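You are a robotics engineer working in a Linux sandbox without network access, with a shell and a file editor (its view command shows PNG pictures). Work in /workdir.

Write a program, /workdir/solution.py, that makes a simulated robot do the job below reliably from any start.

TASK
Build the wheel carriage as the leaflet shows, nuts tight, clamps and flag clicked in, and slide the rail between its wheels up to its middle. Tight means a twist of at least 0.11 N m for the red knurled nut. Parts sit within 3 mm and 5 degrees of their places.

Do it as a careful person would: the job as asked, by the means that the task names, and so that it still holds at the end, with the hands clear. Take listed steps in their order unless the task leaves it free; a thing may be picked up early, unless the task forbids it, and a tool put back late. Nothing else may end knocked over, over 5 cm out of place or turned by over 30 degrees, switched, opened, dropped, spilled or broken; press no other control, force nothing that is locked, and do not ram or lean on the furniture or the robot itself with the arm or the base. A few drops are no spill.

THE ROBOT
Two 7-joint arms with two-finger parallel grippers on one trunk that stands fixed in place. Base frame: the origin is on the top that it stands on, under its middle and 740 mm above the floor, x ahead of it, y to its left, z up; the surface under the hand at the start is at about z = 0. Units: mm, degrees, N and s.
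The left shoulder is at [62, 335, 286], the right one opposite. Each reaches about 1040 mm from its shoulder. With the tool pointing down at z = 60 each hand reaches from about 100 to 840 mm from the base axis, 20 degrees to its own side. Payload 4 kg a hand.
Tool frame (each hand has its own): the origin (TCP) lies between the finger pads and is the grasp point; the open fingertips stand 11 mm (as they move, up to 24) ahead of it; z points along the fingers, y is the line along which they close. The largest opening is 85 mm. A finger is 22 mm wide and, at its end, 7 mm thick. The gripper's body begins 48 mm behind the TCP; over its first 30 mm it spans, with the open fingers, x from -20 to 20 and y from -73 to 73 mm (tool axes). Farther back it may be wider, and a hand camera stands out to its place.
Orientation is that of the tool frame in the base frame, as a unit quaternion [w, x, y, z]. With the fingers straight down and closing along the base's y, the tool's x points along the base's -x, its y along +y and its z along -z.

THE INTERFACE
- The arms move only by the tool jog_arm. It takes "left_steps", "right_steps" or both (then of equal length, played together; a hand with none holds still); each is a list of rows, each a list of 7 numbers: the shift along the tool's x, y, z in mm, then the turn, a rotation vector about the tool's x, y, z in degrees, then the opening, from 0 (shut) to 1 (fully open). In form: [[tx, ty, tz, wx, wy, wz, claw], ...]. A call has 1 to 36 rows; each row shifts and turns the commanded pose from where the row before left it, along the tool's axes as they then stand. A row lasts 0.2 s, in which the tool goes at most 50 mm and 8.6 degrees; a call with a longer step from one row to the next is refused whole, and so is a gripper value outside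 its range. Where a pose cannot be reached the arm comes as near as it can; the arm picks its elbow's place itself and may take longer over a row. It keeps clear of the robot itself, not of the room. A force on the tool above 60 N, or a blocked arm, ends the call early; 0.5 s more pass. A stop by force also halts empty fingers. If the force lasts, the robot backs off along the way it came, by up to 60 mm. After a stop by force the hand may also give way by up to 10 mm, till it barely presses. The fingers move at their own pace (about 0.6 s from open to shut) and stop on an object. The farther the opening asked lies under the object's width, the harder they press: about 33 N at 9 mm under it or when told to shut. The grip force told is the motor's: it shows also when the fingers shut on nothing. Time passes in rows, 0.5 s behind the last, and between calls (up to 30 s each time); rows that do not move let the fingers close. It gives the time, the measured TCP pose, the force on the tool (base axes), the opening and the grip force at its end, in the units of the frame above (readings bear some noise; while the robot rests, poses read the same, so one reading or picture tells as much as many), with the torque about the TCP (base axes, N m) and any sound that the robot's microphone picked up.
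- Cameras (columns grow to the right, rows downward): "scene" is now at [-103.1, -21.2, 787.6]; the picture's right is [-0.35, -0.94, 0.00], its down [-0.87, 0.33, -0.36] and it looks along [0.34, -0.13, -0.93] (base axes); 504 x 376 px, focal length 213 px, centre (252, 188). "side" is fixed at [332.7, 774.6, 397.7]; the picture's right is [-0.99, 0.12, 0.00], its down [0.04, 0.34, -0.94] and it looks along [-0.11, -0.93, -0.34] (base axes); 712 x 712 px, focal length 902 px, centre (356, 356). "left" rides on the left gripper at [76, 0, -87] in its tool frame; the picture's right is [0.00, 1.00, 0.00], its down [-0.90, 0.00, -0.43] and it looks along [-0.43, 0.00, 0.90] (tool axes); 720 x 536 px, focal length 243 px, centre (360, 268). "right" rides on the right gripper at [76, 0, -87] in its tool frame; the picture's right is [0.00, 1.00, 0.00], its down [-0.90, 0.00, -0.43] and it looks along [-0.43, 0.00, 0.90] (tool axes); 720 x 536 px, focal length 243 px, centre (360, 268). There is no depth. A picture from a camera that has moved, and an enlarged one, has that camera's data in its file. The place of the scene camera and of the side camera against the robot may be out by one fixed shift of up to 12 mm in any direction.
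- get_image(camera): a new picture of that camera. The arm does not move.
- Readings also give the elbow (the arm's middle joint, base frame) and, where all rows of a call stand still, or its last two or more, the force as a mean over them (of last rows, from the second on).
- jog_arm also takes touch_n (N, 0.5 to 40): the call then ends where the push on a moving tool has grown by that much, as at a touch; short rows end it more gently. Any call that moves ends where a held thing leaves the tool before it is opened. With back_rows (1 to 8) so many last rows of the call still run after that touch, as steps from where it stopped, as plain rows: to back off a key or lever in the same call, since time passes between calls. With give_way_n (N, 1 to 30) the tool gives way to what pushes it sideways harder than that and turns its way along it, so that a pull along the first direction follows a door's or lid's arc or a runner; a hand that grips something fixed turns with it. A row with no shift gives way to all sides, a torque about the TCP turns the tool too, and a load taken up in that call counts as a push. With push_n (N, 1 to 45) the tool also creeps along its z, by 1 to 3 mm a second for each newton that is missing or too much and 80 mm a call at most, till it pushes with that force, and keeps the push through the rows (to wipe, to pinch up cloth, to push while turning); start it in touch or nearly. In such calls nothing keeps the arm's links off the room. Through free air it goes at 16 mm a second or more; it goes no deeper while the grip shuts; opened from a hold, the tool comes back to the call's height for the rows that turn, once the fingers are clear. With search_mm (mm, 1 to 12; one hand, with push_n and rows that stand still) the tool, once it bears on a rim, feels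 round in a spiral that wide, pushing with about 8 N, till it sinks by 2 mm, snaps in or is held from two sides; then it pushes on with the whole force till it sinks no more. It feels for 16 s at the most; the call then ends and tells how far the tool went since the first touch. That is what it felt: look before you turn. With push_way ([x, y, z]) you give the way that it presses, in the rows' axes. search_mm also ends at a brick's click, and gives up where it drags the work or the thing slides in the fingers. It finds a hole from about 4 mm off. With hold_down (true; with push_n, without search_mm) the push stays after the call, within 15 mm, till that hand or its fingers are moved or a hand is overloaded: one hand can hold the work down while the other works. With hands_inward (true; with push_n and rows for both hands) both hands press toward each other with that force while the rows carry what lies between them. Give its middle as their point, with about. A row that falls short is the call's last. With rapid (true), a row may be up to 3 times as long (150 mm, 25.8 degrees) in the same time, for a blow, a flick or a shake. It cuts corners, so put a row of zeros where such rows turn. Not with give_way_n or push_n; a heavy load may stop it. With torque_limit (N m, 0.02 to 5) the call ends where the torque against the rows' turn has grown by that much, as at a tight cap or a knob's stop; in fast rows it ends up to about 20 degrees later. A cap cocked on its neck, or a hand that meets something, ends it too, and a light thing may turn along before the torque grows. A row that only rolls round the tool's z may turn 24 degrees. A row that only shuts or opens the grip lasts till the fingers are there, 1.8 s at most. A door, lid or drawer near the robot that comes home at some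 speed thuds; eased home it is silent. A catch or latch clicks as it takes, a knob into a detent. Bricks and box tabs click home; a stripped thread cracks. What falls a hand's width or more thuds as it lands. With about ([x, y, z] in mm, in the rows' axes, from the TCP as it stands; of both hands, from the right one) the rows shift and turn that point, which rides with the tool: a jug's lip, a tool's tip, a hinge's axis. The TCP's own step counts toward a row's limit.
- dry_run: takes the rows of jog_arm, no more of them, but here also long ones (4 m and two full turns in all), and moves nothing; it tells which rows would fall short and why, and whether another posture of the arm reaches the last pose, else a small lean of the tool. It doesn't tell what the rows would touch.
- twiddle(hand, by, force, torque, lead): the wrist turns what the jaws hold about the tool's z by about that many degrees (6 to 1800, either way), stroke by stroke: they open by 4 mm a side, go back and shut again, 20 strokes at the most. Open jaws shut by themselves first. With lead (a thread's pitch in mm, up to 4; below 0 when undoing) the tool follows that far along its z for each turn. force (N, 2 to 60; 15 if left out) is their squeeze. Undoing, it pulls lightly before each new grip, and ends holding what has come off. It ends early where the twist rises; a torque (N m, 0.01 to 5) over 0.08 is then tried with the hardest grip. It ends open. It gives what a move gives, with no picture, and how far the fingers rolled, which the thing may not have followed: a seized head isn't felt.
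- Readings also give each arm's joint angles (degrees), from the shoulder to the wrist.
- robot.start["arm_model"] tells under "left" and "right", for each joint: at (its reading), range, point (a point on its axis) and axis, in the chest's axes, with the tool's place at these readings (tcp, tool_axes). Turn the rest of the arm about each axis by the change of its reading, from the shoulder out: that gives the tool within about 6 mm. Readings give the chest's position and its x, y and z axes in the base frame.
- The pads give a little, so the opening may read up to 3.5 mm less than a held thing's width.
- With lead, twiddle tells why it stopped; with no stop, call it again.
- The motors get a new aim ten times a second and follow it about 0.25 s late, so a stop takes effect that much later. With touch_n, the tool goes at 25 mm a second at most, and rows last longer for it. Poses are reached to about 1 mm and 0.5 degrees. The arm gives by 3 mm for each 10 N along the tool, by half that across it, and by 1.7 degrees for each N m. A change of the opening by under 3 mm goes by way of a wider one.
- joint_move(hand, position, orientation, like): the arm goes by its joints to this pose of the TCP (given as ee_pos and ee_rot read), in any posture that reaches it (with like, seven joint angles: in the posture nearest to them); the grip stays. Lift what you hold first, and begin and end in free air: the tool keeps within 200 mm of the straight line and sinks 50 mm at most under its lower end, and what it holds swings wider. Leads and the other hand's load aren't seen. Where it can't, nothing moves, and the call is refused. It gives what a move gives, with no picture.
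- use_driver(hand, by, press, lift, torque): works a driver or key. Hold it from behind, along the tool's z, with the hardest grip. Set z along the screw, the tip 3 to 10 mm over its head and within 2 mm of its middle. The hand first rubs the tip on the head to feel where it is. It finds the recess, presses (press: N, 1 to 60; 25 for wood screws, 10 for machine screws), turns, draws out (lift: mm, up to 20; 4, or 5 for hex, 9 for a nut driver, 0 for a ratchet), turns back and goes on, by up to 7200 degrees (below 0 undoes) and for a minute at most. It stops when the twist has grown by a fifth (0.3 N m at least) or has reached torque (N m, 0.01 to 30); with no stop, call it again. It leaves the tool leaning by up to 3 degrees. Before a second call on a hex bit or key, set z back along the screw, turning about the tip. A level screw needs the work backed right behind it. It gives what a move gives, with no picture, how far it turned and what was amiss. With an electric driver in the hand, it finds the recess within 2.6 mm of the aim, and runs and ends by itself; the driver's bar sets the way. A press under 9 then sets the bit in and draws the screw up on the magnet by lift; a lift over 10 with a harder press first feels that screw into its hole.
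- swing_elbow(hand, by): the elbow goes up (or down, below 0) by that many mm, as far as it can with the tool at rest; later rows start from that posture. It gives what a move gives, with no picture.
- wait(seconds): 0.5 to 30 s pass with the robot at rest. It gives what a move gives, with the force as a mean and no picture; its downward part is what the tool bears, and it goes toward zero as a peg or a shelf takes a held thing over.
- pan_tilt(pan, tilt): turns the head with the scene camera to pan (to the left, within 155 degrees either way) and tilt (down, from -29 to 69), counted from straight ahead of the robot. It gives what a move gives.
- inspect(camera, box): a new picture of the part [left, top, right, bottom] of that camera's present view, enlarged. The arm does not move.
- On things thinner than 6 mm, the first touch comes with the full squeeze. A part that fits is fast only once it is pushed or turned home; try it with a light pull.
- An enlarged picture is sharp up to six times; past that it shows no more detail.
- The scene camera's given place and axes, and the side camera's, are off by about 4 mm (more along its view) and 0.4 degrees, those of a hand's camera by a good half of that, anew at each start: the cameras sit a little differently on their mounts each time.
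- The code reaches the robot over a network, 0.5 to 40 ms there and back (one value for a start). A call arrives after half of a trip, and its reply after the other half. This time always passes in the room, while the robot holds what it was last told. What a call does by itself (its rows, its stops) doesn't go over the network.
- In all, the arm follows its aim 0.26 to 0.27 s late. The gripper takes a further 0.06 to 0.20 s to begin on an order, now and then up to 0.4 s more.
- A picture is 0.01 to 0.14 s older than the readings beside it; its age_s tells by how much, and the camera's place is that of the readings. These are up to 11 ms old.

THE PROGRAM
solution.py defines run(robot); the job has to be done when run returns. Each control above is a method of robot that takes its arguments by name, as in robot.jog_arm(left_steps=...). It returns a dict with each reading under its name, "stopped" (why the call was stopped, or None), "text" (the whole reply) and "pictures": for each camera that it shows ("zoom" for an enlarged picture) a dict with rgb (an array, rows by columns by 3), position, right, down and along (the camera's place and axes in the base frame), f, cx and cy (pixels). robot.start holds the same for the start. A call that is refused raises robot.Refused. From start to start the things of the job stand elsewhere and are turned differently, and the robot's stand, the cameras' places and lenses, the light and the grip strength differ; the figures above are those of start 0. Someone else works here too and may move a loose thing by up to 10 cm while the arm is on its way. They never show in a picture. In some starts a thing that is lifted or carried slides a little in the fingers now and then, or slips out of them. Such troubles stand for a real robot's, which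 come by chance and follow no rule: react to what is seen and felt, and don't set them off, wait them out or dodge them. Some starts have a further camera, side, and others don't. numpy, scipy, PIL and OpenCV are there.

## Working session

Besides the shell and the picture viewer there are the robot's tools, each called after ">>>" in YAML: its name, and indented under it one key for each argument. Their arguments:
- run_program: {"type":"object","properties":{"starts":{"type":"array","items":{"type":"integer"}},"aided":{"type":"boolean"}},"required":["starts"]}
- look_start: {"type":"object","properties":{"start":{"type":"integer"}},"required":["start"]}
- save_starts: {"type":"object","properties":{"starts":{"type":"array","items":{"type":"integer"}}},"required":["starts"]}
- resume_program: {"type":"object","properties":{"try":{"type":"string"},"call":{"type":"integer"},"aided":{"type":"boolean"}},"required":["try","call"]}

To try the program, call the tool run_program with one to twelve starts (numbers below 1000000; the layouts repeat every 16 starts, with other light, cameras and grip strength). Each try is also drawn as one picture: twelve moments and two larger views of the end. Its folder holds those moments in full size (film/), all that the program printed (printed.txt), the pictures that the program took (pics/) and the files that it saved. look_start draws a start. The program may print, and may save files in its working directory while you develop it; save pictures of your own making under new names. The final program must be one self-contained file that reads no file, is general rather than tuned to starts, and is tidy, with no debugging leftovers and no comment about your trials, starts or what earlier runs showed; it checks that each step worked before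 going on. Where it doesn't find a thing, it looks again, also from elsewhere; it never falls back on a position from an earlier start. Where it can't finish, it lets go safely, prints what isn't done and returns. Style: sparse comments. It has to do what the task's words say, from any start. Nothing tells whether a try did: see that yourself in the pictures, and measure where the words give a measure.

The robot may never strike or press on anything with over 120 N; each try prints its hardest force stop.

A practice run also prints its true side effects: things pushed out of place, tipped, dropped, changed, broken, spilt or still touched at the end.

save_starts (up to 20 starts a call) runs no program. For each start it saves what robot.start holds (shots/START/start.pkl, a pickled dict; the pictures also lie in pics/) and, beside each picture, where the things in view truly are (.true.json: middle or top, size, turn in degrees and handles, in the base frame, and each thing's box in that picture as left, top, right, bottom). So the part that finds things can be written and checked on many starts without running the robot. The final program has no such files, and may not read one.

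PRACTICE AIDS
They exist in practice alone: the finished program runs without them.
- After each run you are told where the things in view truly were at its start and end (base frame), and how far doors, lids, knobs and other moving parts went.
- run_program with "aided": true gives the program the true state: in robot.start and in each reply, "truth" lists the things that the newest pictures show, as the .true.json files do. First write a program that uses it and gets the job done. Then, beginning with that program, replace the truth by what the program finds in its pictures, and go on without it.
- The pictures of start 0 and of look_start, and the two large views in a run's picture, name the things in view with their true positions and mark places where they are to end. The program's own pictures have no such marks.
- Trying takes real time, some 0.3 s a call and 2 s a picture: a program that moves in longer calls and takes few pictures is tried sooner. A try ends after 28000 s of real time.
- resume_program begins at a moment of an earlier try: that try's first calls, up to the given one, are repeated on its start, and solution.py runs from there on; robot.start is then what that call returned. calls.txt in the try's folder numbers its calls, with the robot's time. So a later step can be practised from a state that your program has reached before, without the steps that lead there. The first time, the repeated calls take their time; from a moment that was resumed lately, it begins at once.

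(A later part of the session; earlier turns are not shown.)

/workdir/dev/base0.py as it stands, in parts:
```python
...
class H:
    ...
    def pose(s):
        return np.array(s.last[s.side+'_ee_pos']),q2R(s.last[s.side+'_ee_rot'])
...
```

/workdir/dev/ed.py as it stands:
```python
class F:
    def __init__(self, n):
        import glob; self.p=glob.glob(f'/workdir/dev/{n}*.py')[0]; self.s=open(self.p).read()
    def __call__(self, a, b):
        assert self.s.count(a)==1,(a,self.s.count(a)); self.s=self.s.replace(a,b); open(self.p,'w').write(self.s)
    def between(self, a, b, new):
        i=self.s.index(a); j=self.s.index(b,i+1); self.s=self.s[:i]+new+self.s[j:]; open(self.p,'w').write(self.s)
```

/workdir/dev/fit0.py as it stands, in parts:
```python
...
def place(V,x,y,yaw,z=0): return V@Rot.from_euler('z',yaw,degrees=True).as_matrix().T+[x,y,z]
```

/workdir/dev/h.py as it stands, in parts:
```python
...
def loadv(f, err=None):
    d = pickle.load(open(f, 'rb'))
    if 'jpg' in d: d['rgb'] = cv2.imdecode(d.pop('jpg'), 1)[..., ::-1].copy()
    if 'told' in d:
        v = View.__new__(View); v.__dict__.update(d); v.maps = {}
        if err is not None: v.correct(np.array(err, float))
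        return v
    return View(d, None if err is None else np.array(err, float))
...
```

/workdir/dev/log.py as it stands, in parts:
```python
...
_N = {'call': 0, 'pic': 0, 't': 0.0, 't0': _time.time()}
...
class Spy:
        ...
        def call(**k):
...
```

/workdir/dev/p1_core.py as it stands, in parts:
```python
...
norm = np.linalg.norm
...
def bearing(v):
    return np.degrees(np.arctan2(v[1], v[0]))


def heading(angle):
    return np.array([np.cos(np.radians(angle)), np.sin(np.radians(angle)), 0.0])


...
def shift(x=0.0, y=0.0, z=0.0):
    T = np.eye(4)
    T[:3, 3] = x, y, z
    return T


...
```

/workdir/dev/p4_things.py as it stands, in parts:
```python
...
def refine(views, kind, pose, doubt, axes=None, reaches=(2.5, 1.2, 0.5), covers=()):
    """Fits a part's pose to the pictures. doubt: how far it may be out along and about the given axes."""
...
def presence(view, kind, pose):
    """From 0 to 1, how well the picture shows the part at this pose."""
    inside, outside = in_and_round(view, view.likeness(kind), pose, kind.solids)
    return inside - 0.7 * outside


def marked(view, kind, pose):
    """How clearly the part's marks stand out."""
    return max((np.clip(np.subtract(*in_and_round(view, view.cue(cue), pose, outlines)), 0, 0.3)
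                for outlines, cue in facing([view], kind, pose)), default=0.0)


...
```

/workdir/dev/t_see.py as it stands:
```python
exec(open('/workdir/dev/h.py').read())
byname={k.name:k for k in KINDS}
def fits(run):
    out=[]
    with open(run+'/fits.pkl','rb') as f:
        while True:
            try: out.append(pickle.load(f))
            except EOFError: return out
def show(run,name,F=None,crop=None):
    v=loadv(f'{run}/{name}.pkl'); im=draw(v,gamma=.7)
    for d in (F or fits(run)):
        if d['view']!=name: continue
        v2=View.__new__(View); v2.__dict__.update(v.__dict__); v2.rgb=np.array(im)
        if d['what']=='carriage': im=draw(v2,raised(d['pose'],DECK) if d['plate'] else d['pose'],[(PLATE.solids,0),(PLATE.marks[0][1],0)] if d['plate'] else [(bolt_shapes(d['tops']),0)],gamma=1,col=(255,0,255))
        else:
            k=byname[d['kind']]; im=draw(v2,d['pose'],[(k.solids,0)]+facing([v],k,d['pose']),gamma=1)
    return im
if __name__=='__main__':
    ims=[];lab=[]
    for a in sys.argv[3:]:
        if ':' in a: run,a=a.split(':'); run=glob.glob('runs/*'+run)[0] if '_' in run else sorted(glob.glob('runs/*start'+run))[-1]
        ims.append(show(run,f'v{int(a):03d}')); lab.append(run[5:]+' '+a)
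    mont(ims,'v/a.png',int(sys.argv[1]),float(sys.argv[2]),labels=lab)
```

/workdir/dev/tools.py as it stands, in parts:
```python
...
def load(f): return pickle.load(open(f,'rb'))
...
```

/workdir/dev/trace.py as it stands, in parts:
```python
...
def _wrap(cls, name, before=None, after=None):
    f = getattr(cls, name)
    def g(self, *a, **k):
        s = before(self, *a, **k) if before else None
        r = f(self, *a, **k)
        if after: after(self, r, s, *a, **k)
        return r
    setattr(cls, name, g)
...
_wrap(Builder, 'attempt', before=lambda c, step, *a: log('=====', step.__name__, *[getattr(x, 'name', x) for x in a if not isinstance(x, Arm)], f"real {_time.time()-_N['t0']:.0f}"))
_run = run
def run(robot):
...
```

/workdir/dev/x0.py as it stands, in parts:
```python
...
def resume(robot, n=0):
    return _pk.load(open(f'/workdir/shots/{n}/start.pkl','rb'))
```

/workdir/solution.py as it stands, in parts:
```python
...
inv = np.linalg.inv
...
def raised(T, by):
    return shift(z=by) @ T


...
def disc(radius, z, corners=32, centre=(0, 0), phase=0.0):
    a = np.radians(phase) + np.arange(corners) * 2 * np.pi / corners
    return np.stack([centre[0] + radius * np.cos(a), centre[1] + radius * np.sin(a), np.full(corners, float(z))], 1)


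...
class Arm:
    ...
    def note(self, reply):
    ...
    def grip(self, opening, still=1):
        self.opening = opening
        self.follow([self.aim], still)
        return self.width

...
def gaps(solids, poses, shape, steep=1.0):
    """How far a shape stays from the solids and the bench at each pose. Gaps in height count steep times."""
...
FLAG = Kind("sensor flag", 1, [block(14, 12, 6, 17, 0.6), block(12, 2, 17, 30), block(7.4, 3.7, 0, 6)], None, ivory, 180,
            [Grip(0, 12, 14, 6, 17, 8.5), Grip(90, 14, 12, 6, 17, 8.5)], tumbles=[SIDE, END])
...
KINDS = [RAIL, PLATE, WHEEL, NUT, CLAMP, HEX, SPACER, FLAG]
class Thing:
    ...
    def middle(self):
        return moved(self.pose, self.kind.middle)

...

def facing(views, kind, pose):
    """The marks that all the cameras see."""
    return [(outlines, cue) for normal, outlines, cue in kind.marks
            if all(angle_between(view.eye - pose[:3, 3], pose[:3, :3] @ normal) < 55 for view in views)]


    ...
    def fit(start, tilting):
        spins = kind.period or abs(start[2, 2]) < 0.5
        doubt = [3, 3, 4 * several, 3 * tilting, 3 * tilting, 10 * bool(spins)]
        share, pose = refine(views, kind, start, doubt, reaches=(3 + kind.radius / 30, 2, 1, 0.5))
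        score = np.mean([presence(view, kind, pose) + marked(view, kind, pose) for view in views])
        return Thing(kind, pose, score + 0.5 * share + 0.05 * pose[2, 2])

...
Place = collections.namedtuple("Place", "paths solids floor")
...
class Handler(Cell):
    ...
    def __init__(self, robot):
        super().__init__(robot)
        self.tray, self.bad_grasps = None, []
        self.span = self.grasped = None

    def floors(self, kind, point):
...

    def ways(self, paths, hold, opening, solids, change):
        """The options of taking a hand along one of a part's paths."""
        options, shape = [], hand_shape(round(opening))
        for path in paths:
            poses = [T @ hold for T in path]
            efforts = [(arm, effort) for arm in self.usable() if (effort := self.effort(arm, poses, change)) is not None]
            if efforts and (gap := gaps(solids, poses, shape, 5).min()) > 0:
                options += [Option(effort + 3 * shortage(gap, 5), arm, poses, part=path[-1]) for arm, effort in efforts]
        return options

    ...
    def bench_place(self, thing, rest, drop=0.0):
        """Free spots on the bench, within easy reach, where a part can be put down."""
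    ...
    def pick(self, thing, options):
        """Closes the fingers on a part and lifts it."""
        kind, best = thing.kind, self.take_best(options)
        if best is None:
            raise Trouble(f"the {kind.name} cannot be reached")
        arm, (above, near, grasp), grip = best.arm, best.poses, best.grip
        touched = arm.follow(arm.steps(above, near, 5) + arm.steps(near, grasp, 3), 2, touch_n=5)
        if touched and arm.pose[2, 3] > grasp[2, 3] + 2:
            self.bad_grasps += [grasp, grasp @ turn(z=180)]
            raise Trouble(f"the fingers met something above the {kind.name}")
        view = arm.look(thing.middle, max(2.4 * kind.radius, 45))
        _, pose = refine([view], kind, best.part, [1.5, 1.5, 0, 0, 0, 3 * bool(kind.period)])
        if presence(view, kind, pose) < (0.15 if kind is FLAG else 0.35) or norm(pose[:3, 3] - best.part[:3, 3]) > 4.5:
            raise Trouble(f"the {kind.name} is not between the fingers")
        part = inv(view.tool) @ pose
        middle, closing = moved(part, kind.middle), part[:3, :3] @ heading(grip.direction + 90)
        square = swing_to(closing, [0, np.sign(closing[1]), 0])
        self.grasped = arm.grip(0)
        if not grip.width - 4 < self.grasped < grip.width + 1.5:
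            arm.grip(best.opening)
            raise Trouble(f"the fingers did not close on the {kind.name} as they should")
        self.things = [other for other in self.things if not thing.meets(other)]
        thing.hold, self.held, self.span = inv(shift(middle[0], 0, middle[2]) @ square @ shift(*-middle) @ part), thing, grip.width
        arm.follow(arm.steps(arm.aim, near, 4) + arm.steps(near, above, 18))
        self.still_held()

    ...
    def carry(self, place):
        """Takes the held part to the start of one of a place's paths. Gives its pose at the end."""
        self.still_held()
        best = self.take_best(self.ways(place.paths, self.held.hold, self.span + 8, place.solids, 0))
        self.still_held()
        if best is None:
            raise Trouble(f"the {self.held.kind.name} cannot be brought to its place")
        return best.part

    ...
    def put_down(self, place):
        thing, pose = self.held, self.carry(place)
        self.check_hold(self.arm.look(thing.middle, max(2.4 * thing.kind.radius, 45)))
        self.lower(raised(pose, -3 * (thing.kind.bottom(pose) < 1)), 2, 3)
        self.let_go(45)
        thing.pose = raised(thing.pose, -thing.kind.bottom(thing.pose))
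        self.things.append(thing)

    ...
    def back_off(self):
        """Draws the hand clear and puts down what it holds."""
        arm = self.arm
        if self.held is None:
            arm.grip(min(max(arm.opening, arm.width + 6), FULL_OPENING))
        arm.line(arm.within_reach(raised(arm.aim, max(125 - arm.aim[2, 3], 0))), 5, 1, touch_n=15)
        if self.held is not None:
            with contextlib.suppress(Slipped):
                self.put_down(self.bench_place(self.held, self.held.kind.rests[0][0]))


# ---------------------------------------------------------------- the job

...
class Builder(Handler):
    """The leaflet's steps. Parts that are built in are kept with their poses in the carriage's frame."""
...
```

```bash
cd /workdir; grep -v " go " runs/019_start28/log.txt | cut -c1-200 | head -130
```

```text
[0 0s] ===== prepare real 0
[4 9s] jump right True [ -2. -25.  46. 100.  18.  97. -32.] [-77. -12.   2.  99.   0.  92.  -1.]
[8 17s] jump left True [ 47. -12.  16. 100.   3.  92.  -6.] [ 28. -12.   2. 100.   0.  92.  -0.]
[20 32s] calibrate left True [ 272.8 -207.8] [-0.4 -1.4 -4.  -0.1  0.1 -0.1]
[24 40s] jump left True [ 69. -16.  31. 101.   8.  93. -14.] [ 28. -12.   3. 100.   0.  92.  -0.]
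[36 58s] calibrate right True [ 272.2 -208.9] [ 1.3  2.2  1.4 -0.1 -0.  -0.1]
[40 62s] scan v010 [0, 0, 1, 0, 0, 1, 1, 0]
[42 65s] jump right True [  64.   -4.  -38.  125.   -3.   58. -130.] [  96.   -4.   -8.  126.   -1.   58. -134.]
[46 68s] scan v012 [0, 0, 2, 0, 0, 1, 1, 0]
[50 71s] scan v014 [1, 0, 3, 1, 0, 1, 4, 0]
[53 74s] scan v015 [1, 1, 3, 3, 2, 1, 5, 1]
[56 78s] scan v016 [1, 1, 3, 3, 2, 1, 5, 1]
[58 81s] jump right True [ 16.   1.  38. 121.  -1.  58.  -8.] [ -8.   1.  14. 121.  -0.  58.  -8.]
[61 84s] scan v017 [1, 1, 3, 3, 2, 1, 5, 1]
[64 87s] examine v018 True plate [ 471.6 -252.    18. ] tilt 0 yaw -36 sc 2.76
[64 87s] ===== thread hex spacer 0 real 82
[67 91s] examine v019 True spacer [89.  -1.9  5. ] tilt 0 yaw 29 sc 2.65
[70 94s] best right price 3.4 [93.4 -1.9 27.2] yaw -1 swing 11 open 26 of 8
[74 100s] picked v020 hex spacer w 11.7 11.7 hold [-0.1 -0.  23.6] r [ 8.9  8.9 89.7]
[77 103s] best right price 0.0 [ 262.  -224.9   44.1] yaw -15 swing 11 open None of 3
[79 104s] hold v021 moved [ 0.1 -0.1 -0. ] 0.0deg w 11.7 shares [0.74] pres 0.86
[79 104s] carriage v021 [-0.6 -0.1] 0.0deg [0.8]
[80 106s] lower to 67.0 f6: +-0.0 side [0.  0.9] F [-0.1 -0.3 -0.6] 
[81 108s] lower to 58.0 f6: +6.2 side [1.2 0.9] F [0.  0.1 0.7] STOP
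[84 110s] hold v022 moved [0. 0. 0.] 0.0deg w 11.7 shares [0.73] pres 0.86
[84 110s] carriage v022 [ 0.3 -0.1] 0.0deg [0.83]
[85 112s] lower to 67.0 f6: +0.2 side [-0.3  0. ] F [-0.8  0.3  0. ] 
[86 114s] lower to 58.0 f6: +0.5 side [-0.3 -0.2] F [-0.1  0.1  0.3] 
[87 117s] lower to 13.0 f7: +3.0 side [-0.5 -0.2] F [ 0.2 -0.4  0.4] STOP
[89 119s] ===== thread round spacer 1 real 112
[92 123s] examine v023 True spacer [ 320.9 -147.2    5. ] tilt 0 yaw 0 sc 2.41
[95 125s] best right price 1.7 [ 320.9 -147.2   25.5] yaw 30 swing 0 open 25.7 of 51
[99 131s] picked v024 round spacer w 11.7 11.7 hold [ 0.3 -0.  21.7] r [-0. -0.  0.]
[102 134s] best right price 1.1 [ 302.  -209.6   42.7] yaw -15 swing 0 open None of 6
[104 135s] hold v025 moved [-0.  -0.4  0. ] 0.0deg w 11.7 shares [0.7] pres -0.07
[104 135s] carriage v025 [ 0.2 -0.3] 0.1deg [1.0]
[105 137s] lower to 67.0 f6: +0.3 side [0.  0.4] F [-0.1  0.9  0.2] 
[106 139s] lower to 58.0 f6: +0.0 side [-0.3 -0.1] F [-0.8  0.   0.3] 
[107 143s] lower to 13.0 f7: +2.6 side [0.4 1.2] F [-0.6  0.1  1.4] STOP
[109 145s] ===== thread round spacer 2 real 134
[112 148s] examine v026 True spacer [ 356.7 -167.9    5. ] tilt 0 yaw 0 sc 2.38
[115 149s] best right price 2.1 [ 356.7 -167.9   25.5] yaw 0 swing 0 open 25.7 of 95
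[119 156s] picked v027 round spacer w 12.0 12.0 hold [-0.6 -0.  20.7] r [-0.   0.1  0. ]
[122 160s] best right price 1.2 [ 271.2 -179.4   41.7] yaw -75 swing 0 open None of 4
[124 161s] hold v028 moved [-0.1 -0.2  0. ] 0.0deg w 12.0 shares [0.65] pres 0.53
[124 161s] carriage v028 [0.2 0.8] -0.0deg [0.84]
[125 163s] lower to 67.0 f6: +-0.7 side [0.3 0.5] F [-0.6  0.3 -0.5] 
[126 165s] lower to 58.0 f6: +-0.4 side [0.2 0.5] F [0.1 0.5 0.1] 
[127 168s] lower to 13.0 f7: +2.8 side [0.8 0.4] F [-0.6 -0.4  0.4] STOP
[129 171s] ===== thread guide wheel 0 real 157
[132 174s] examine v029 True wheel [ 161.3 -174.9    5. ] tilt 0 yaw 0 sc 2.44
[136 185s] jump right True [ 42. -34.  29. 107.  20. 107. -85.] [-34. -23.   0. 106.   5.  96. -37.]
[140 191s] jump right True [-38. -15.  30. 100.   8.  93. -13.] [-76. -12.   3.  99.   1.  92.  -1.]
[143 195s] best left price 2.9 [ 161.3 -174.9   25.1] yaw 0 swing 0 open 38 of 167
[147 201s] picked v030 guide wheel w 23.9 23.9 hold [-0.4 -0.  20.6] r [-0.  -0.2 -0. ]
[150 204s] best left price 0.0 [ 258.7 -222.4   51.6] yaw 0 swing 0 open None of 22
[152 205s] hold v031 moved [ 0.1 -1.   0. ] 0.0deg w 23.9 shares [0.9] pres 0.78
[152 205s] carriage v031 [ 0.2 -0. ] -0.2deg [0.75]
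[153 207s] lower to 67.0 f6: +0.3 side [ 1.1 -0.2] F [ 0.8 -0.4 -0.3] 
[154 209s] lower to 58.0 f6: +0.4 side [0.3 0.3] F [ 0.1 -0.4  0.5] 
[155 211s] lower to 23.0 f7: +3.1 side [ 0.1 -0.7] F [-1.2  0.8  0. ] STOP
[157 214s] ===== thread guide wheel 1 real 188
[160 217s] examine v032 True wheel [208.6 -86.3   5. ] tilt 0 yaw 0 sc 2.55
[163 219s] best left price 0.2 [208.6 -86.3  25.1] yaw 0 swing 0 open 38 of 44
[167 225s] picked v033 guide wheel w 23.7 23.7 hold [-1.4 -0.  20.4] r [0.  0.3 0. ]
[170 228s] best left price 0.0 [ 305.  -208.6   51.4] yaw -0 swing 0 open None of 22
[172 229s] hold v034 moved [ 0.1  0.6 -0. ] 0.0deg w 23.7 shares [0.62] pres 0.31
[172 229s] carriage v034 [ 0.5 -0.2] 1.1deg [0.73]
[173 231s] lower to 67.0 f6: +-0.2 side [-0.  -0.2] F [-0.3  0.6 -0.6] 
[174 233s] lower to 58.0 f6: +-0.2 side [-0.4  0.1] F [-0.3 -1.3 -0.2] 
[175 236s] lower to 23.0 f7: +3.2 side [-0.5 -0.8] F [-0.1  1.   1.3] STOP
[177 238s] ===== thread guide wheel 2 real 208
[180 241s] examine v035 True wheel [129.1 -67.1   5. ] tilt 0 yaw 0 sc 2.55
[183 243s] best left price 0.2 [129.1 -67.1  25.1] yaw 0 swing 0 open 38 of 25
[187 250s] picked v036 guide wheel w 24.1 24.1 hold [-1.  -0.  20.1] r [ 0. -0. -0.]
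[190 253s] best left price 0.0 [ 273.2 -177.9   51.1] yaw 1 swing 0 open None of 22
[192 254s] hold v037 moved [ 0.1 -0.1  0. ] 0.0deg w 24.1 shares [0.88] pres 0.69
[192 254s] carriage v037 [-0.7  0.4] -1.1deg [0.67]
[193 256s] lower to 67.0 f6: +0.2 side [0.4 0.5] F [ 0.4 -0.4  0. ] 
[194 258s] lower to 58.0 f6: +-0.6 side [-0.1 -0.1] F [-0.4 -0.7  0.3] 
[195 260s] lower to 23.0 f7: +2.7 side [-0.6 -0.8] F [-2.4 -0.1  4.8] 
[197 263s] ===== thread round spacer 0 real 234
[200 265s] examine v038 True spacer [ 165.1 -103.4    5. ] tilt 0 yaw 0 sc 2.51
[203 267s] best left price 0.5 [ 165.1 -103.4   25.5] yaw 0 swing 0 open 25.7 of 22
[207 273s] picked v039 round spacer w 12.0 12.0 hold [ 0.3 -0.  20.5] r [ 0.  0. -0.]
[210 276s] best left price 0.0 [ 258.2 -222.2   61.5] yaw -0 swing 0 open None of 22
[212 277s] hold v040 moved [-0.1 -0.4  0. ] 0.0deg w 12.0 shares [0.7] pres 0.57
[212 277s] carriage v040 [-0.  0.] 0.0deg [0.78]
[213 279s] lower to 67.0 f6: +-0.1 side [-0.   0.1] F [-0.4  1.7  0.1] 
[214 281s] lower to 58.0 f6: +0.3 side [-0.5  0.4] F [-0.1 -1.4  0.7] 
[215 284s] lower to 33.0 f7: +3.2 side [-0.7 -0.3] F [-0.8  0.3  0.5] STOP
[217 286s] ===== thread round spacer 1 real 257
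[220 289s] examine v041 True spacer [336.2 -13.9   5. ] tilt 0 yaw 0 sc 2.46
[223 291s] best left price 0.5 [336.2 -13.9  25.5] yaw 0 swing 0 open 25.7 of 44
[227 297s] picked v042 round spacer w 11.7 11.7 hold [-0.2 -0.  21. ] r [ 0.   0.2 -0. ]
[230 300s] best left price 0.0 [ 303.9 -208.3   62. ] yaw -0 swing 0 open None of 22
[232 301s] hold v043 moved [-0.1 -0.1 -0. ] 0.0deg w 11.7 shares [0.41] pres -0.11
[232 301s] carriage v043 [-0.  -0.2] -0.0deg [0.8]
[233 303s] lower to 67.0 f6: +-0.0 side [-1.1  0.1] F [ 0.6  0.4 -0.2] 
[234 305s] lower to 58.0 f6: +-0.2 side [-0.5 -0.4] F [-0.2 -1.1 -0.1] 
[235 308s] lower to 33.0 f7: +3.1 side [-0.7 -0.2] F [ 0.6 -0.5  0.6] STOP
[237 310s] ===== thread round spacer 2 real 281
[240 313s] examine v044 True spacer [ 443.9 -391.4    5. ] tilt 0 yaw 0 sc 2.45
[245 324s] best right price 3.2 [ 443.9 -391.4   25.5] yaw 0 swing 0 open 25.7 of 205
[249 329s] picked v045 round spacer w 12.2 12.2 hold [-0.6  0.  21.4] r [-0.   0.2 -0. ]
[252 333s] best right price 0.0 [ 272.5 -178.4   62.4] yaw -0 swing 0 open None of 22
[254 334s] hold v046 moved [-0.1 -0.1  0. ] 0.0deg w 12.2 shares [0.63] pres 0.30
[254 334s] carriage v046 [-0.3  0.1] 0.3deg [0.61]
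[255 336s] lower to 67.0 f6: +0.4 side [ 0.6 -0.2] F [-0.5  0.  -0.5] 
[256 338s] lower to 58.0 f6: +0.1 side [-0.1  0.1] F [-0.5  1.  -0.5] 
[257 340s] lower to 33.0 f7: +3.3 side [ 0.2 -0.7] F [-0.1  0.3  1.2] STOP
[259 342s] ===== thread top plate real 307
[262 345s] examine v047 True plate [ 471.2 -252.    18. ] tilt 0 yaw -36 sc 2.69
[265 348s] best right price 1.1 [ 471.2 -252.    32.5] yaw -36 swing 0 open 72 of 10
[269 354s] picked v048 top plate w 58.5 58.5 hold [ 0.3  0.  14.8] r [-0.   0.1  0. ]
[272 357s] best right price 0.9 [ 272.2 -208.3   63.8] yaw -45 swing 0 open None of 1
[274 359s] hold v049 moved [-0.1  0.1  0. ] 0.0deg w 58.5 shares [0.61] pres 0.96
[274 359s] carriage v049 [0.3 0.3] -0.1deg [0.64]
[275 362s] lower to 67.0 f6: +-0.0 side [ 0.1 -1.1] F [-1.2  0.  -0.6] 
[276 364s] lower to 58.0 f6: +-0.0 side [ 0.3 -0.1] F [-0.6  0.1  0. ] 
[277 366s] lower to 43.0 f7: +3.0 side [ 0.1 -0.2] F [-0.1  0.2  2.3] STOP
[279 368s] ===== g real 337
[279 368s] BACK OFF
[281 371s] ===== park real 339
[285 379s] jump right True [-18. -20.  41. 101.  13.  94. -22.] [-83. -12.  -2. 100.  -0.  92.   1.]
```

```bash
cd /workdir; cat > dev/t_open.py <<'E'
exec(open('/workdir/dev/t_see.py').read().split("if __name__")[0])
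for run in sorted(glob.glob('runs/019_*')):
    for d in fits(run):
        if d['what']!='examine' or not d['ok']: continue
        n=int(d['view'][1:])+1
        if not os.path.exists(f'{run}/v{n:03d}.pkl'): continue
        v=loadv(f'{run}/v{n:03d}.pkl'); k=byname[d['kind']]
        if norm((v.tool[:3,3]-d['pose'][:3,3]))>45: continue
        out=[]
        for off in (0,4,7,12):
            P=shift(*off*heading(bearing(v.tool[:2,0])))@d['pose']
            sh,p=refine([v],k,P,[1.5,1.5,0,0,0,3*bool(k.period)])
            out.append(f"{sh:.2f} {presence(v,k,p):5.2f} {marked(v,k,p):.2f} e{norm(p[:3,3]-d['pose'][:3,3]):4.1f}")
        print(run[-2:],n,k.name[:5],' | '.join(out))
E
python dev/t_open.py
```

```text
17 18 hex s 0.84  0.92 0.30 e 0.2 | 0.43  0.52 0.00 e 3.6 | 0.29  0.27 0.12 e 9.1 | 0.29  0.13 0.14 e11.0
17 21 round 0.82  0.61 0.30 e 0.3 | 0.23  0.22 0.00 e 3.5 | 0.14 -0.04 0.02 e 9.1 | 0.13 -0.05 0.04 e 9.3
17 24 round 0.85  0.55 0.30 e 0.2 | 0.26  0.14 0.00 e 3.7 | 0.21 -0.03 0.00 e 8.8 | 0.20 -0.05 0.17 e12.4
17 28 guide 0.74  0.61 0.30 e 0.3 | 0.53  0.60 0.30 e 1.6 | 0.31  0.47 0.28 e 5.7 | 0.15  0.25 0.00 e12.7
17 31 guide 0.68  0.67 0.30 e 0.1 | 0.47  0.62 0.30 e 2.3 | 0.22  0.47 0.25 e 5.7 | 0.10  0.18 0.00 e12.8
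17 34 guide 0.69  0.39 0.30 e 1.3 | 0.41  0.45 0.30 e 2.6 | 0.34  0.44 0.30 e 5.1 | 0.23  0.26 0.00 e11.9
17 37 round 0.80  0.61 0.30 e 0.3 | 0.25  0.24 0.00 e 3.2 | 0.17 -0.04 0.09 e 9.1 | 0.17 -0.05 0.11 e 9.4
17 41 round 0.76  0.57 0.30 e 0.1 | 0.20  0.18 0.00 e 3.3 | 0.14 -0.03 0.00 e 8.8 | 0.15 -0.07 0.10 e11.5
17 44 round 0.83  0.58 0.29 e 0.6 | 0.22  0.17 0.00 e 3.2 | 0.21 -0.04 0.00 e 8.7 | 0.08 -0.06 0.10 e11.7
17 47 top p 0.97  0.97 0.30 e 0.2 | 0.97  0.97 0.30 e 0.2 | 0.32  0.72 0.00 e 7.5 | 0.34  0.68 0.02 e10.3
21 18 hex s 0.85  0.68 0.30 e 0.2 | 0.58  0.39 0.00 e 3.1 | 0.25  0.31 0.00 e 7.6 | 0.27  0.03 0.00 e12.6
21 22 round 0.70  0.59 0.30 e 0.2 | 0.23  0.22 0.00 e 3.0 | 0.22 -0.05 0.00 e 9.0 | 0.16 -0.08 0.01 e10.7
21 25 round 0.69  0.60 0.30 e 0.1 | 0.19  0.18 0.00 e 3.7 | 0.17 -0.05 0.00 e 8.8 | 0.13 -0.08 0.05 e10.4
21 28 guide 0.78  0.56 0.30 e 0.3 | 0.35  0.49 0.30 e 2.8 | 0.32  0.46 0.30 e 5.5 | 0.14  0.20 0.00 e12.8
21 31 guide 0.43  0.49 0.30 e 1.2 | 0.29  0.42 0.30 e 2.5 | 0.30  0.34 0.13 e 6.7 | 0.17  0.13 0.00 e11.9
21 34 guide 0.71  0.51 0.30 e 0.1 | 0.40  0.41 0.30 e 2.7 | 0.41  0.40 0.20 e 6.7 | 0.22  0.19 0.00 e12.4
21 37 round 0.00  0.00 0.00 e 0.0 | 0.00  0.00 0.00 e 4.0 | 0.00  0.00 0.05 e 7.8 | 0.00  0.00 0.00 e12.0
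21 41 round 0.73  0.35 0.30 e 0.2 | 0.24  0.05 0.00 e 2.8 | 0.18  0.02 0.03 e 8.3 | 0.12 -0.05 0.00 e12.0
21 43 round 0.71  0.34 0.30 e 0.3 | 0.21  0.05 0.00 e 2.8 | 0.17 -0.02 0.05 e 8.4 | 0.10 -0.09 0.00 e12.1
21 45 round 0.75  0.34 0.30 e 0.0 | 0.19  0.02 0.00 e 3.0 | 0.15 -0.03 0.05 e 8.4 | 0.09 -0.11 0.00 e12.0
21 47 round 0.71  0.34 0.30 e 0.2 | 0.17  0.02 0.00 e 3.2 | 0.17 -0.02 0.03 e 8.3 | 0.09 -0.10 0.00 e11.9
21 49 round 0.72  0.35 0.30 e 0.6 | 0.13 -0.00 0.00 e 2.8 | 0.18 -0.03 0.05 e 7.9 | 0.10 -0.10 0.00 e11.5
25 19 hex s 0.77  0.81 0.10 e 1.2 | 0.38  0.48 0.12 e 4.1 | 0.39  0.43 0.00 e 5.3 | 0.32  0.24 0.00 e10.5
25 23 round 0.68  0.55 0.30 e 0.2 | 0.25  0.16 0.00 e 3.3 | 0.15 -0.07 0.00 e 8.6 | 0.10 -0.10 0.00 e10.3
25 26 round 0.78  0.56 0.30 e 0.1 | 0.25  0.21 0.03 e 2.7 | 0.16 -0.07 0.00 e 9.0 | 0.17 -0.07 0.00 e 9.3
25 30 guide 0.78  0.66 0.30 e 0.2 | 0.38  0.57 0.30 e 3.2 | 0.38  0.55 0.28 e 5.6 | 0.19  0.25 0.00 e12.6
25 34 guide 0.79  0.69 0.30 e 0.1 | 0.36  0.60 0.30 e 3.2 | 0.32  0.54 0.23 e 5.8 | 0.15  0.29 0.00 e12.1
25 37 guide 0.80  0.60 0.30 e 0.2 | 0.52  0.48 0.30 e 2.2 | 0.32  0.49 0.28 e 5.7 | 0.16  0.20 0.00 e12.5
25 41 round 0.67  0.72 0.30 e 0.2 | 0.24  0.27 0.17 e 2.9 | 0.16  0.06 0.07 e 8.3 | 0.00 -0.07 0.03 e11.4
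28 20 hex s 0.84  0.82 0.30 e 0.7 | 0.46  0.49 0.04 e 2.9 | 0.30  0.37 0.00 e 8.1 | 0.25  0.12 0.03 e11.8
28 24 round 0.81  0.47 0.29 e 0.4 | 0.27  0.10 0.00 e 2.9 | 0.22 -0.00 0.00 e 8.6 | 0.15 -0.01 0.20 e12.9
28 27 round 0.79  0.47 0.30 e 0.1 | 0.30  0.12 0.00 e 3.0 | 0.21  0.00 0.00 e 8.8 | 0.15 -0.06 0.00 e10.0
28 30 guide 0.78  0.55 0.30 e 1.2 | 0.41  0.40 0.30 e 2.7 | 0.24  0.35 0.30 e 5.9 | 0.18  0.40 0.00 e12.1
28 33 guide 0.75  0.54 0.30 e 0.2 | 0.50  0.34 0.30 e 2.5 | 0.31  0.35 0.30 e 5.3 | 0.14  0.35 0.00 e12.4
28 36 guide 0.77  0.43 0.30 e 0.0 | 0.51  0.31 0.30 e 2.8 | 0.28  0.31 0.29 e 5.5 | 0.14  0.37 0.00 e12.5
28 39 round 0.83  0.60 0.30 e 0.1 | 0.29  0.22 0.00 e 3.1 | 0.18 -0.04 0.00 e 8.6 | 0.21 -0.06 0.00 e 9.3
28 42 round 0.76  0.60 0.30 e 0.1 | 0.22  0.18 0.00 e 3.7 | 0.22 -0.05 0.00 e 8.8 | 0.20 -0.06 0.00 e 9.3
28 45 round 0.76  0.54 0.30 e 0.9 | 0.26  0.15 0.00 e 3.2 | 0.21 -0.06 0.00 e 8.1 | 0.07  0.00 0.05 e13.6
28 48 top p 0.98  0.98 0.30 e 0.1 | 0.98  0.98 0.30 e 0.1 | 0.36  0.73 0.00 e 7.2 | 0.36  0.64 0.03 e13.4
```

```bash
cd /workdir; cat > /tmp/e1.py <<'E'
exec(open('/workdir/dev/ed.py').read())
f=F('p4')
f('''def facing(views, kind, pose):''','''def refit(view, kind, pose, offsets, doubt, axes):
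    """The best of the fits that begin at these offsets along the given axes."""
    fits = [refine([view], kind, shift(*axes[:3, :3] @ offset) @ pose, doubt, axes) for offset in offsets]
    return max(fits, key=lambda fit: fit[0] - 0.01 * norm(fit[1][:3, 3] - pose[:3, 3]))


def facing(views, kind, pose):''')
f=F('p6')
f('''        _, pose = refine([view], kind, best.part, [1.5, 1.5, 0, 0, 0, 3 * bool(kind.period)])
        if presence(view, kind, pose) < (0.15 if kind is FLAG else 0.35) or norm(pose[:3, 3] - best.part[:3, 3]) > 4.5:
''','''        share, pose = refit(view, kind, best.part, [np.zeros(3), *disc(2, 0, 4)], [1.5, 1.5, 0, 0, 0, 3 * bool(kind.period)], shift())
        if share + presence(view, kind, pose) / 2 < 0.55 or norm(pose[:3, 3] - best.part[:3, 3]) > 4.5:
''')
f('''        self.span = self.grasped = None
''','''        self.span = self.grasped = self.source = None
''')
f('''        thing.hold, self.held, self.span = inv(shift(middle[0], 0, middle[2]) @ square @ shift(*-middle) @ part), thing, grip.width
''','''        thing.hold = inv(shift(middle[0], 0, middle[2]) @ square @ shift(*-middle) @ part)
        self.held, self.span, self.source = thing, grip.width, pose
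''')
f('''    def ways(self, paths, hold, opening, solids, change):
        """The options of taking a hand along one of a part's paths."""
''','''    def ways(self, paths, hold, opening, solids, change, slack=0.0):
        """The options of taking a hand along one of a part's paths."""
''')
f('''(gap := gaps(solids, poses, shape, 5).min()) > 0:''','''(gap := gaps(solids, [raised(T, slack) for T in poses], shape, 5).min()) > -slack / 2:''')
f('''self.span + 8, place.solids, 0))''','''self.span + 8, place.solids, 0, 3))''')
f('''        if self.held is not None:
            with contextlib.suppress(Slipped):
                self.put_down(self.bench_place(self.held, self.held.kind.rests[0][0]))
''','''        if self.held is not None:
            with contextlib.suppress(Trouble):
                self.put_down(self.bench_place(self.held, self.held.kind.rests[0][0]))
        if self.held is not None:
            self.put_down(Place([[raised(self.source, 25), self.source]], [], None))
''')
f=F('trace')
f('''_run = run''','''class _P(_pk.Pickler):
    def persistent_id(self, o):
        return ('kind', o.name) if isinstance(o, Kind) else ('robot', 0) if isinstance(o, Spy) else ('cls', o.__name__) if o in (Arm, Thing, Solid, Grip) else None
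def _save(c, step, *a):
    r = [x.reply for x in c.arms]
    for x in c.arms: x.reply = {'stopped': None}
    class P(_pk.Pickler):
        def persistent_id(self, o):
            if isinstance(o, Kind): return ('kind', o.name)
            if isinstance(o, Spy): return ('robot', 0)
            if isinstance(o, type) and o.__name__ in ('Arm', 'Thing', 'Solid', 'Grip'): return ('cls', o.__name__)
    with open(f"state{_N['call']}.pkl", 'wb') as f: P(f).dump((_N['step'], c.__dict__))
    _N['step'] += 1
    for x, y in zip(c.arms, r): x.reply = y
_N['step'] = 0
_wrap(Builder, 'attempt', before=_save)
_run = run''')
f.between('class _P(','def _save','')
f=F('p7')
E
python /tmp/e1.py
cat > dev/mkres.py <<'E'
"""mkres.py RUN CALL [laststep]: writes dev/resume.py, which restores the builder's state at that call."""
import sys, base64, zlib, glob
run=glob.glob('/workdir/runs/*'+sys.argv[1])[0]
b=base64.b64encode(zlib.compress(open(f'{run}/state{sys.argv[2]}.pkl','rb').read())).decode()
last=sys.argv[3] if len(sys.argv)>3 else 'None'
open('/workdir/dev/resume.py','w').write(f'''
import base64 as _b64, zlib as _zl, io as _io
_binit, _bsteps = Builder.__init__, Builder.steps
def _restore(self, robot):
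    _binit(self, robot)
    class U(_pk.Unpickler):
        def persistent_load(self, p):
            return robot if p[0] == 'robot' else globals()[p[1]] if p[0] == 'cls' else next(k for k in KINDS if k.name == p[1])
    fresh = [a.__dict__ for a in self.arms]
    _N['step'], d = U(_io.BytesIO(_zl.decompress(_b64.b64decode("{b}")))).load()
    _N['call'] = {sys.argv[2]}
    self.__dict__.update(d)
    for a, f in zip(self.arms, fresh):
        a.__dict__ = {{**f, **a.__dict__}}; a.note(robot.start)
Builder.__init__ = _restore
Builder.steps = lambda self: _bsteps(self)[_N['step']:{last}]
''')
E
cat mk.sh; ./mk.sh dev/log.py dev/trace.py; python -c "
import ast;ast.parse(open('/workdir/solution.py').read())"; cat dev/t_g.py | head -60
```

```text
#!/bin/bash
cd /workdir; cat dev/p[0-9]_*.py "$@" > solution.py; python3 -c "import ast;ast.parse(open('solution.py').read())"
exec(open('/workdir/dev/h.py').read()); exec(open('dev/fake.py').read())
import time, json
byname={k.name:k for k in KINDS}
for run in sorted(glob.glob('runs/018_start*'))+['runs/017_start1']:
    if not os.path.exists(run+'/world.pkl') or sys.argv[1:] and run.split('start')[1] not in sys.argv[1:]: continue
    W=pickle.load(open(run+'/world.pkl','rb')); s=int(run.split('start')[1])
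    r=Fake(s); c=Builder(r); c.find_workplace(); c.jig=W['jig']
    for a in c.arms: c.unfold(a); c.park(a); a.carriage=c.jig
    for t in W['seen']:
        if t['name'] in byname:
            k=byname[t['name']]; rest=k.rests[0 if t['tilt']<45 else 1 if t['foot_top_z'][1]<15 else 2][0]
            c.things.append(Thing(k,level(*t['centre'][:2],t['centre'][2]-moved(rest,k.middle)[2],t['yaw'])@rest,1))
    out=[]; worst=0
    class Done(Exception): pass
    def find(kind): 
        ks=c.known(kind)
        if not ks: raise Trouble('none')
        return min(ks,key=lambda t:norm(t.middle-c.jig[:3,3]))
    def pick(thing,options):
        best=c.take_best(options)
        if best is None: raise Trouble(f'unreach {thing.middle.round()} {len(options)}')
        out.append(f"{thing.kind.name.split()[-1][:2]}{best.arm.side[0].upper()}{best.price:.0f}/{angle_between(best.poses[0][:3,2],-UP):.0f}")
        c.things.remove(thing); thing.hold=best.hold; c.held=thing; c.span=c.grasped=best.grip.width; c.arm.grip(c.span)
    c.find=find; c.pick=pick; c.check_hold=lambda v:None; c.measure_carriage=lambda *a:None
    for a in c.arms: a.look=a.picture=lambda *a:None
    def lower(pose,pace,force):
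        c.arm.line(pose@c.held.hold,20); c.still_held(); return 0
    c.lower=lower; c.take_aim=lambda s:None
    if sys.argv[1:]:
        go0=c.go
        def go(goal,then=(),arm=None):
            a=arm or c.arm; j=a.joints; l=r.lifts; T=a.aim; ok=go0(goal,then,arm)
            if not ok and len(fails)<7: fails.append(1); print('  fail',a.side,T[:3,3].round(),j.round(),'->',goal[:3,3].round(),a.posture(goal)[0].round(),round(a.posture(goal)[1]),'lifts',r.lifts-l,'routes',len(list(c.routes(a,goal,0))),'now',a.joints.round(),round(c.elbow_room(a,a.posture(goal)[0])))
            return ok
        c.go=go; fails=[]
    for name,step,*args in c.steps()[1:-1]:
        if 'tighten' in name: continue
        t0=time.time()
        try: step(*args)
        except Trouble as e: out.append(f'[{name}: {e}]'); c.held=None
        c.arm.line(raised(c.arm.aim,max(110-c.arm.aim[2,3],0)))
        worst=max(worst,time.time()-t0)
    print(s,' '.join(out),round(r.t),r.lifts,getattr(r,'jumps',0),f'{worst:.1f}s')
```

>>> run_program:
  starts: [33,41,43,44]

```text
start 33: the program ran to its end; ended at 1316 s after 587 calls; force stops 0; side effects: none; picture: runs/020_start33/film.png
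truly, at the start (base frame, mm): round spacer middle [394.0, 139.0, 5.0], turned -9.0 degrees; guide wheel middle [269.0, 217.0, 5.0], turned -66.0 degrees; round spacer middle [236.0, 154.0, 5.0], turned -169.0 degrees; round spacer middle [342.0, 236.0, 5.0], turned 103.0 degrees; guide wheel middle [449.0, 207.0, 5.0], turned -67.0 degrees; round spacer middle [159.0, 256.0, 5.0], turned 151.0 degrees; guide wheel middle [202.0, 322.0, 5.0], turned -57.0 degrees; round spacer middle [117.0, 138.0, 5.0], turned 29.0 degrees; hex spacer middle [394.0, 33.0, 5.0], turned -174.0 degrees; top plate middle [421.0, -93.0, 18.0], turned -124.0 degrees; slotted rail middle [462.0, 75.0, 10.0], turned -89.0 degrees; red knurled nut middle [253.0, -51.0, 6.0], turned -58.0 degrees; red knurled nut middle [192.0, -4.0, 6.0], turned -105.0 degrees; red knurled nut middle [247.0, -98.0, 6.0], turned -124.0 degrees; belt clamp middle [372.0, -138.0, 16.0], turned -124.0 degrees; belt clamp middle [337.0, -163.0, 15.0], turned 50.0 degrees
truly, at the end (base frame, mm): round spacer middle [317.0, 82.0, 21.0], turned -164.0 degrees; guide wheel middle [274.0, 60.0, 31.0], turned -21.0 degrees; round spacer middle [316.0, 38.0, 21.0], turned 147.0 degrees; round spacer middle [274.0, 60.0, 41.0], turned 125.0 degrees; guide wheel middle [316.0, 38.0, 31.0], turned -62.0 degrees; round spacer middle [317.0, 82.0, 41.0], turned 147.0 degrees; guide wheel middle [317.0, 82.0, 31.0], turned -31.0 degrees; round spacer middle [316.0, 38.0, 41.0], turned 43.0 degrees; hex spacer middle [274.0, 61.0, 21.0], turned -132.0 degrees; top plate middle [295.0, 60.0, 49.0], turned -90.0 degrees; slotted rail middle [294.0, 54.0, 29.0], turned -91.0 degrees; red knurled nut middle [274.0,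 60.0, 59.0], turned -52.0 degrees; red knurled nut middle [316.0, 38.0, 59.0], turned -99.0 degrees; red knurled nut middle [316.0, 82.0, 59.0], turned -122.0 degrees; belt clamp middle [281.0, 31.0, 56.0], turned -89.0 degrees; belt clamp middle [281.0, 89.0, 56.0], turned 90.0 degrees
587 calls 1316 s; real 2477 []

start 41: the program ran to its end; ended at 1323 s after 547 calls; force stops 0; side effects: none; picture: runs/020_start41/film.png
truly, at the start (base frame, mm): round spacer middle [184.0, -514.0, 5.0], turned 58.0 degrees; guide wheel middle [221.0, -158.0, 5.0], turned -20.0 degrees; round spacer middle [288.0, -493.0, 5.0], turned -112.0 degrees; round spacer middle [320.0, -200.0, 5.0], turned 80.0 degrees; guide wheel middle [160.0, -132.0, 5.0], turned -33.0 degrees; round spacer middle [328.0, -414.0, 5.0], turned -153.0 degrees; guide wheel middle [186.0, -36.0, 5.0], turned -17.0 degrees; round spacer middle [213.0, -334.0, 5.0], turned 110.0 degrees; hex spacer middle [267.0, 17.0, 5.0], turned 129.0 degrees; top plate middle [472.0, -306.0, 18.0], turned -70.0 degrees; slotted rail middle [352.0, -142.0, 10.0], turned -46.0 degrees; red knurled nut middle [362.0, -382.0, 6.0], turned -155.0 degrees; red knurled nut middle [188.0, -458.0, 6.0], turned -37.0 degrees; red knurled nut middle [407.0, -477.0, 6.0], turned -12.0 degrees; belt clamp middle [480.0, -373.0, 16.0], turned -70.0 degrees; belt clamp middle [492.0, -406.0, 16.0], turned -70.0 degrees
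truly, at the end (base frame, mm): round spacer middle [272.0, -249.0, 41.0], turned 58.0 degrees; guide wheel middle [257.0, -294.0, 31.0], turned -55.0 degrees; round spacer middle [303.0, -279.0, 41.0], turned -15.0 degrees; round spacer middle [272.0, -249.0, 21.0], turned 157.0 degrees; guide wheel middle [303.0, -279.0, 31.0], turned 29.0 degrees; round spacer middle [257.0, -294.0, 41.0], turned 170.0 degrees; guide wheel middle [272.0, -248.0, 31.0], turned -16.0 degrees; round spacer middle [303.0, -279.0, 21.0], turned 121.0 degrees; hex spacer middle [257.0, -294.0, 21.0], turned 20.0 degrees; top plate middle [272.0, -278.0, 49.0], turned -45.0 degrees; slotted rail middle [281.0, -289.0, 29.0], turned 134.0 degrees; red knurled nut middle [258.0, -294.0, 59.0], turned -108.0 degrees; red knurled nut middle [303.0, -280.0, 59.0], turned -36.0 degrees; red knurled nut middle [271.0, -249.0, 59.0], turned -10.0 degrees; belt clamp middle [283.0, -308.0, 56.0], turned -45.0 degrees; belt clamp middle [246.0, -268.0, 62.0], turned -45.0 degrees
547 calls 1323 s; real 2598 ['the round spacer is not between the fingers', 'the nut is not tight on the plate']

start 43: the program ran to its end; ended at 1455 s after 666 calls; force stops 0; side effects: none; picture: runs/020_start43/film.png
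truly, at the start (base frame, mm): round spacer middle [254.0, -108.0, 5.0], turned -107.0 degrees; guide wheel middle [268.0, 113.0, 5.0], turned 113.0 degrees; round spacer middle [277.0, 163.0, 5.0], turned -10.0 degrees; round spacer middle [276.0, 308.0, 5.0], turned -95.0 degrees; guide wheel middle [353.0, 181.0, 5.0], turned -117.0 degrees; round spacer middle [205.0, 116.0, 5.0], turned 49.0 degrees; guide wheel middle [322.0, 234.0, 5.0], turned -90.0 degrees; round spacer middle [436.0, 188.0, 5.0], turned -179.0 degrees; hex spacer middle [105.0, 35.0, 5.0], turned -6.0 degrees; top plate middle [356.0, -164.0, 18.0], turned -96.0 degrees; slotted rail middle [427.0, 43.0, 10.0], turned -87.0 degrees; red knurled nut middle [127.0, -78.0, 6.0], turned -93.0 degrees; red knurled nut middle [197.0, -95.0, 6.0], turned 15.0 degrees; red knurled nut middle [149.0, -221.0, 6.0], turned 20.0 degrees; belt clamp middle [334.0, -227.0, 16.0], turned -96.0 degrees; belt clamp middle [287.0, -253.0, 7.0], turned 77.0 degrees
truly, at the end (base frame, mm): round spacer middle [266.0, 32.0, 21.0], turned -169.0 degrees; guide wheel middle [224.0, 10.0, 31.0], turned 112.0 degrees; round spacer middle [224.0, 10.0, 41.0], turned -11.0 degrees; round spacer middle [266.0, 32.0, 41.0], turned -96.0 degrees; guide wheel middle [265.0, -12.0, 31.0], turned -116.0 degrees; round spacer middle [265.0, -12.0, 21.0], turned -11.0 degrees; guide wheel middle [266.0, 32.0, 31.0], turned -91.0 degrees; round spacer middle [265.0, -12.0, 41.0], turned -179.0 degrees; hex spacer middle [224.0, 10.0, 21.0], turned -30.0 degrees; top plate middle [244.0, 9.0, 49.0], turned -90.0 degrees; slotted rail middle [427.0, 43.0, 10.0], turned -87.0 degrees; red knurled nut middle [266.0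, -12.0, 59.0], turned -87.0 degrees; red knurled nut middle [224.0, 10.0, 59.0], turned 20.0 degrees; red knurled nut middle [266.0, 32.0, 59.0], turned 27.0 degrees; belt clamp middle [230.0, -20.0, 56.0], turned -90.0 degrees; belt clamp middle [287.0, -253.0, 7.0], turned 77.0 degrees
Stopped: the belt clamp cannot be reached. Not done: click a belt clamp in; slide the rail in; bring the rail to its middle.
666 calls 1455 s; real 2933 ['the sensor flag does not go in', 'the belt clamp cannot be reached', 'the belt clamp cannot be reached', 'the belt clamp cannot be reached', 'the belt clamp cannot be reached', 'the belt clamp cannot be reached', 'the belt clamp cannot be reached']

start 44: the program ran to its end; ended at 1254 s after 722 calls; force stops 0; side effects: none; picture: runs/020_start44/film.png
truly, at the start (base frame, mm): round spacer middle [444.0, -392.0, 5.0], turned 106.0 degrees; guide wheel middle [162.0, -175.0, 5.0], turned -6.0 degrees; round spacer middle [321.0, -147.0, 5.0], turned 161.0 degrees; round spacer middle [357.0, -168.0, 5.0], turned -99.0 degrees; guide wheel middle [129.0, -68.0, 5.0], turned -138.0 degrees; round spacer middle [336.0, -14.0, 5.0], turned -169.0 degrees; guide wheel middle [208.0, -87.0, 5.0], turned -71.0 degrees; round spacer middle [164.0, -104.0, 5.0], turned 23.0 degrees; hex spacer middle [90.0, -1.0, 5.0], turned -150.0 degrees; top plate middle [472.0, -252.0, 18.0], turned -36.0 degrees; slotted rail middle [284.0, -40.0, 10.0], turned -39.0 degrees; red knurled nut middle [256.0, -380.0, 6.0], turned -43.0 degrees; red knurled nut middle [333.0, -291.0, 6.0], turned -51.0 degrees; red knurled nut middle [285.0, -361.0, 6.0], turned -45.0 degrees; belt clamp middle [515.0, -303.0,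 16.0], turned -36.0 degrees; belt clamp middle [581.0, -345.0, 10.0], turned 37.0 degrees
truly, at the end (base frame, mm): round spacer middle [301.0, -184.0, 38.0], turned 64.0 degrees; guide wheel middle [258.0, -206.0, 33.0], turned -46.0 degrees; round spacer middle [299.0, -228.0, 19.0], turned 132.0 degrees; round spacer middle [298.0, -185.0, 18.0], turned -90.0 degrees; guide wheel middle [299.0, -185.0, 28.0], turned 180.0 degrees; round spacer middle [301.0, -228.0, 39.0], turned 143.0 degrees; guide wheel middle [300.0, -228.0, 29.0], turned -115.0 degrees; round spacer middle [259.0, -206.0, 43.0], turned -19.0 degrees; hex spacer middle [257.0, -207.0, 23.0], turned 158.0 degrees; top plate middle [281.0, -205.0, 49.0], turned -90.0 degrees; slotted rail middle [284.0, -40.0, 10.0], turned -39.0 degrees; red knurled nut middle [256.0, -380.0, 6.0], turned -43.0 degrees; red knurled nut middle [261.0, -206.0, 61.0], turned -91.0 degrees; red knurled nut middle [705.0, -555.0, 9.0], turned -28.0 degrees; belt clamp middle [515.0, -303.0, 16.0], turned -36.0 degrees; belt clamp middle [581.0, -345.0, 10.0], turned 37.0 degrees
Stopped: the nut is not tight on the plate. Not done: tighten the nut on the first bolt of the pair; put a nut on the second bolt of the pair; tighten the nut on the second bolt of the pair; click the sensor flag in; click a belt clamp in; click a belt clamp in; slide the rail in; bring the rail to its middle.
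722 calls 1254 s; real 2187 ['the round spacer is not between the fingers', 'the nut is not tight on the plate', 'the nut is not tight on the plate', 'the red knurled nut does not go in', 'the red knurled nut does not go in', 'the red knurled nut does not go in', 'the nut is not tight on the plate', 'the nut is not tight on the plate']
```

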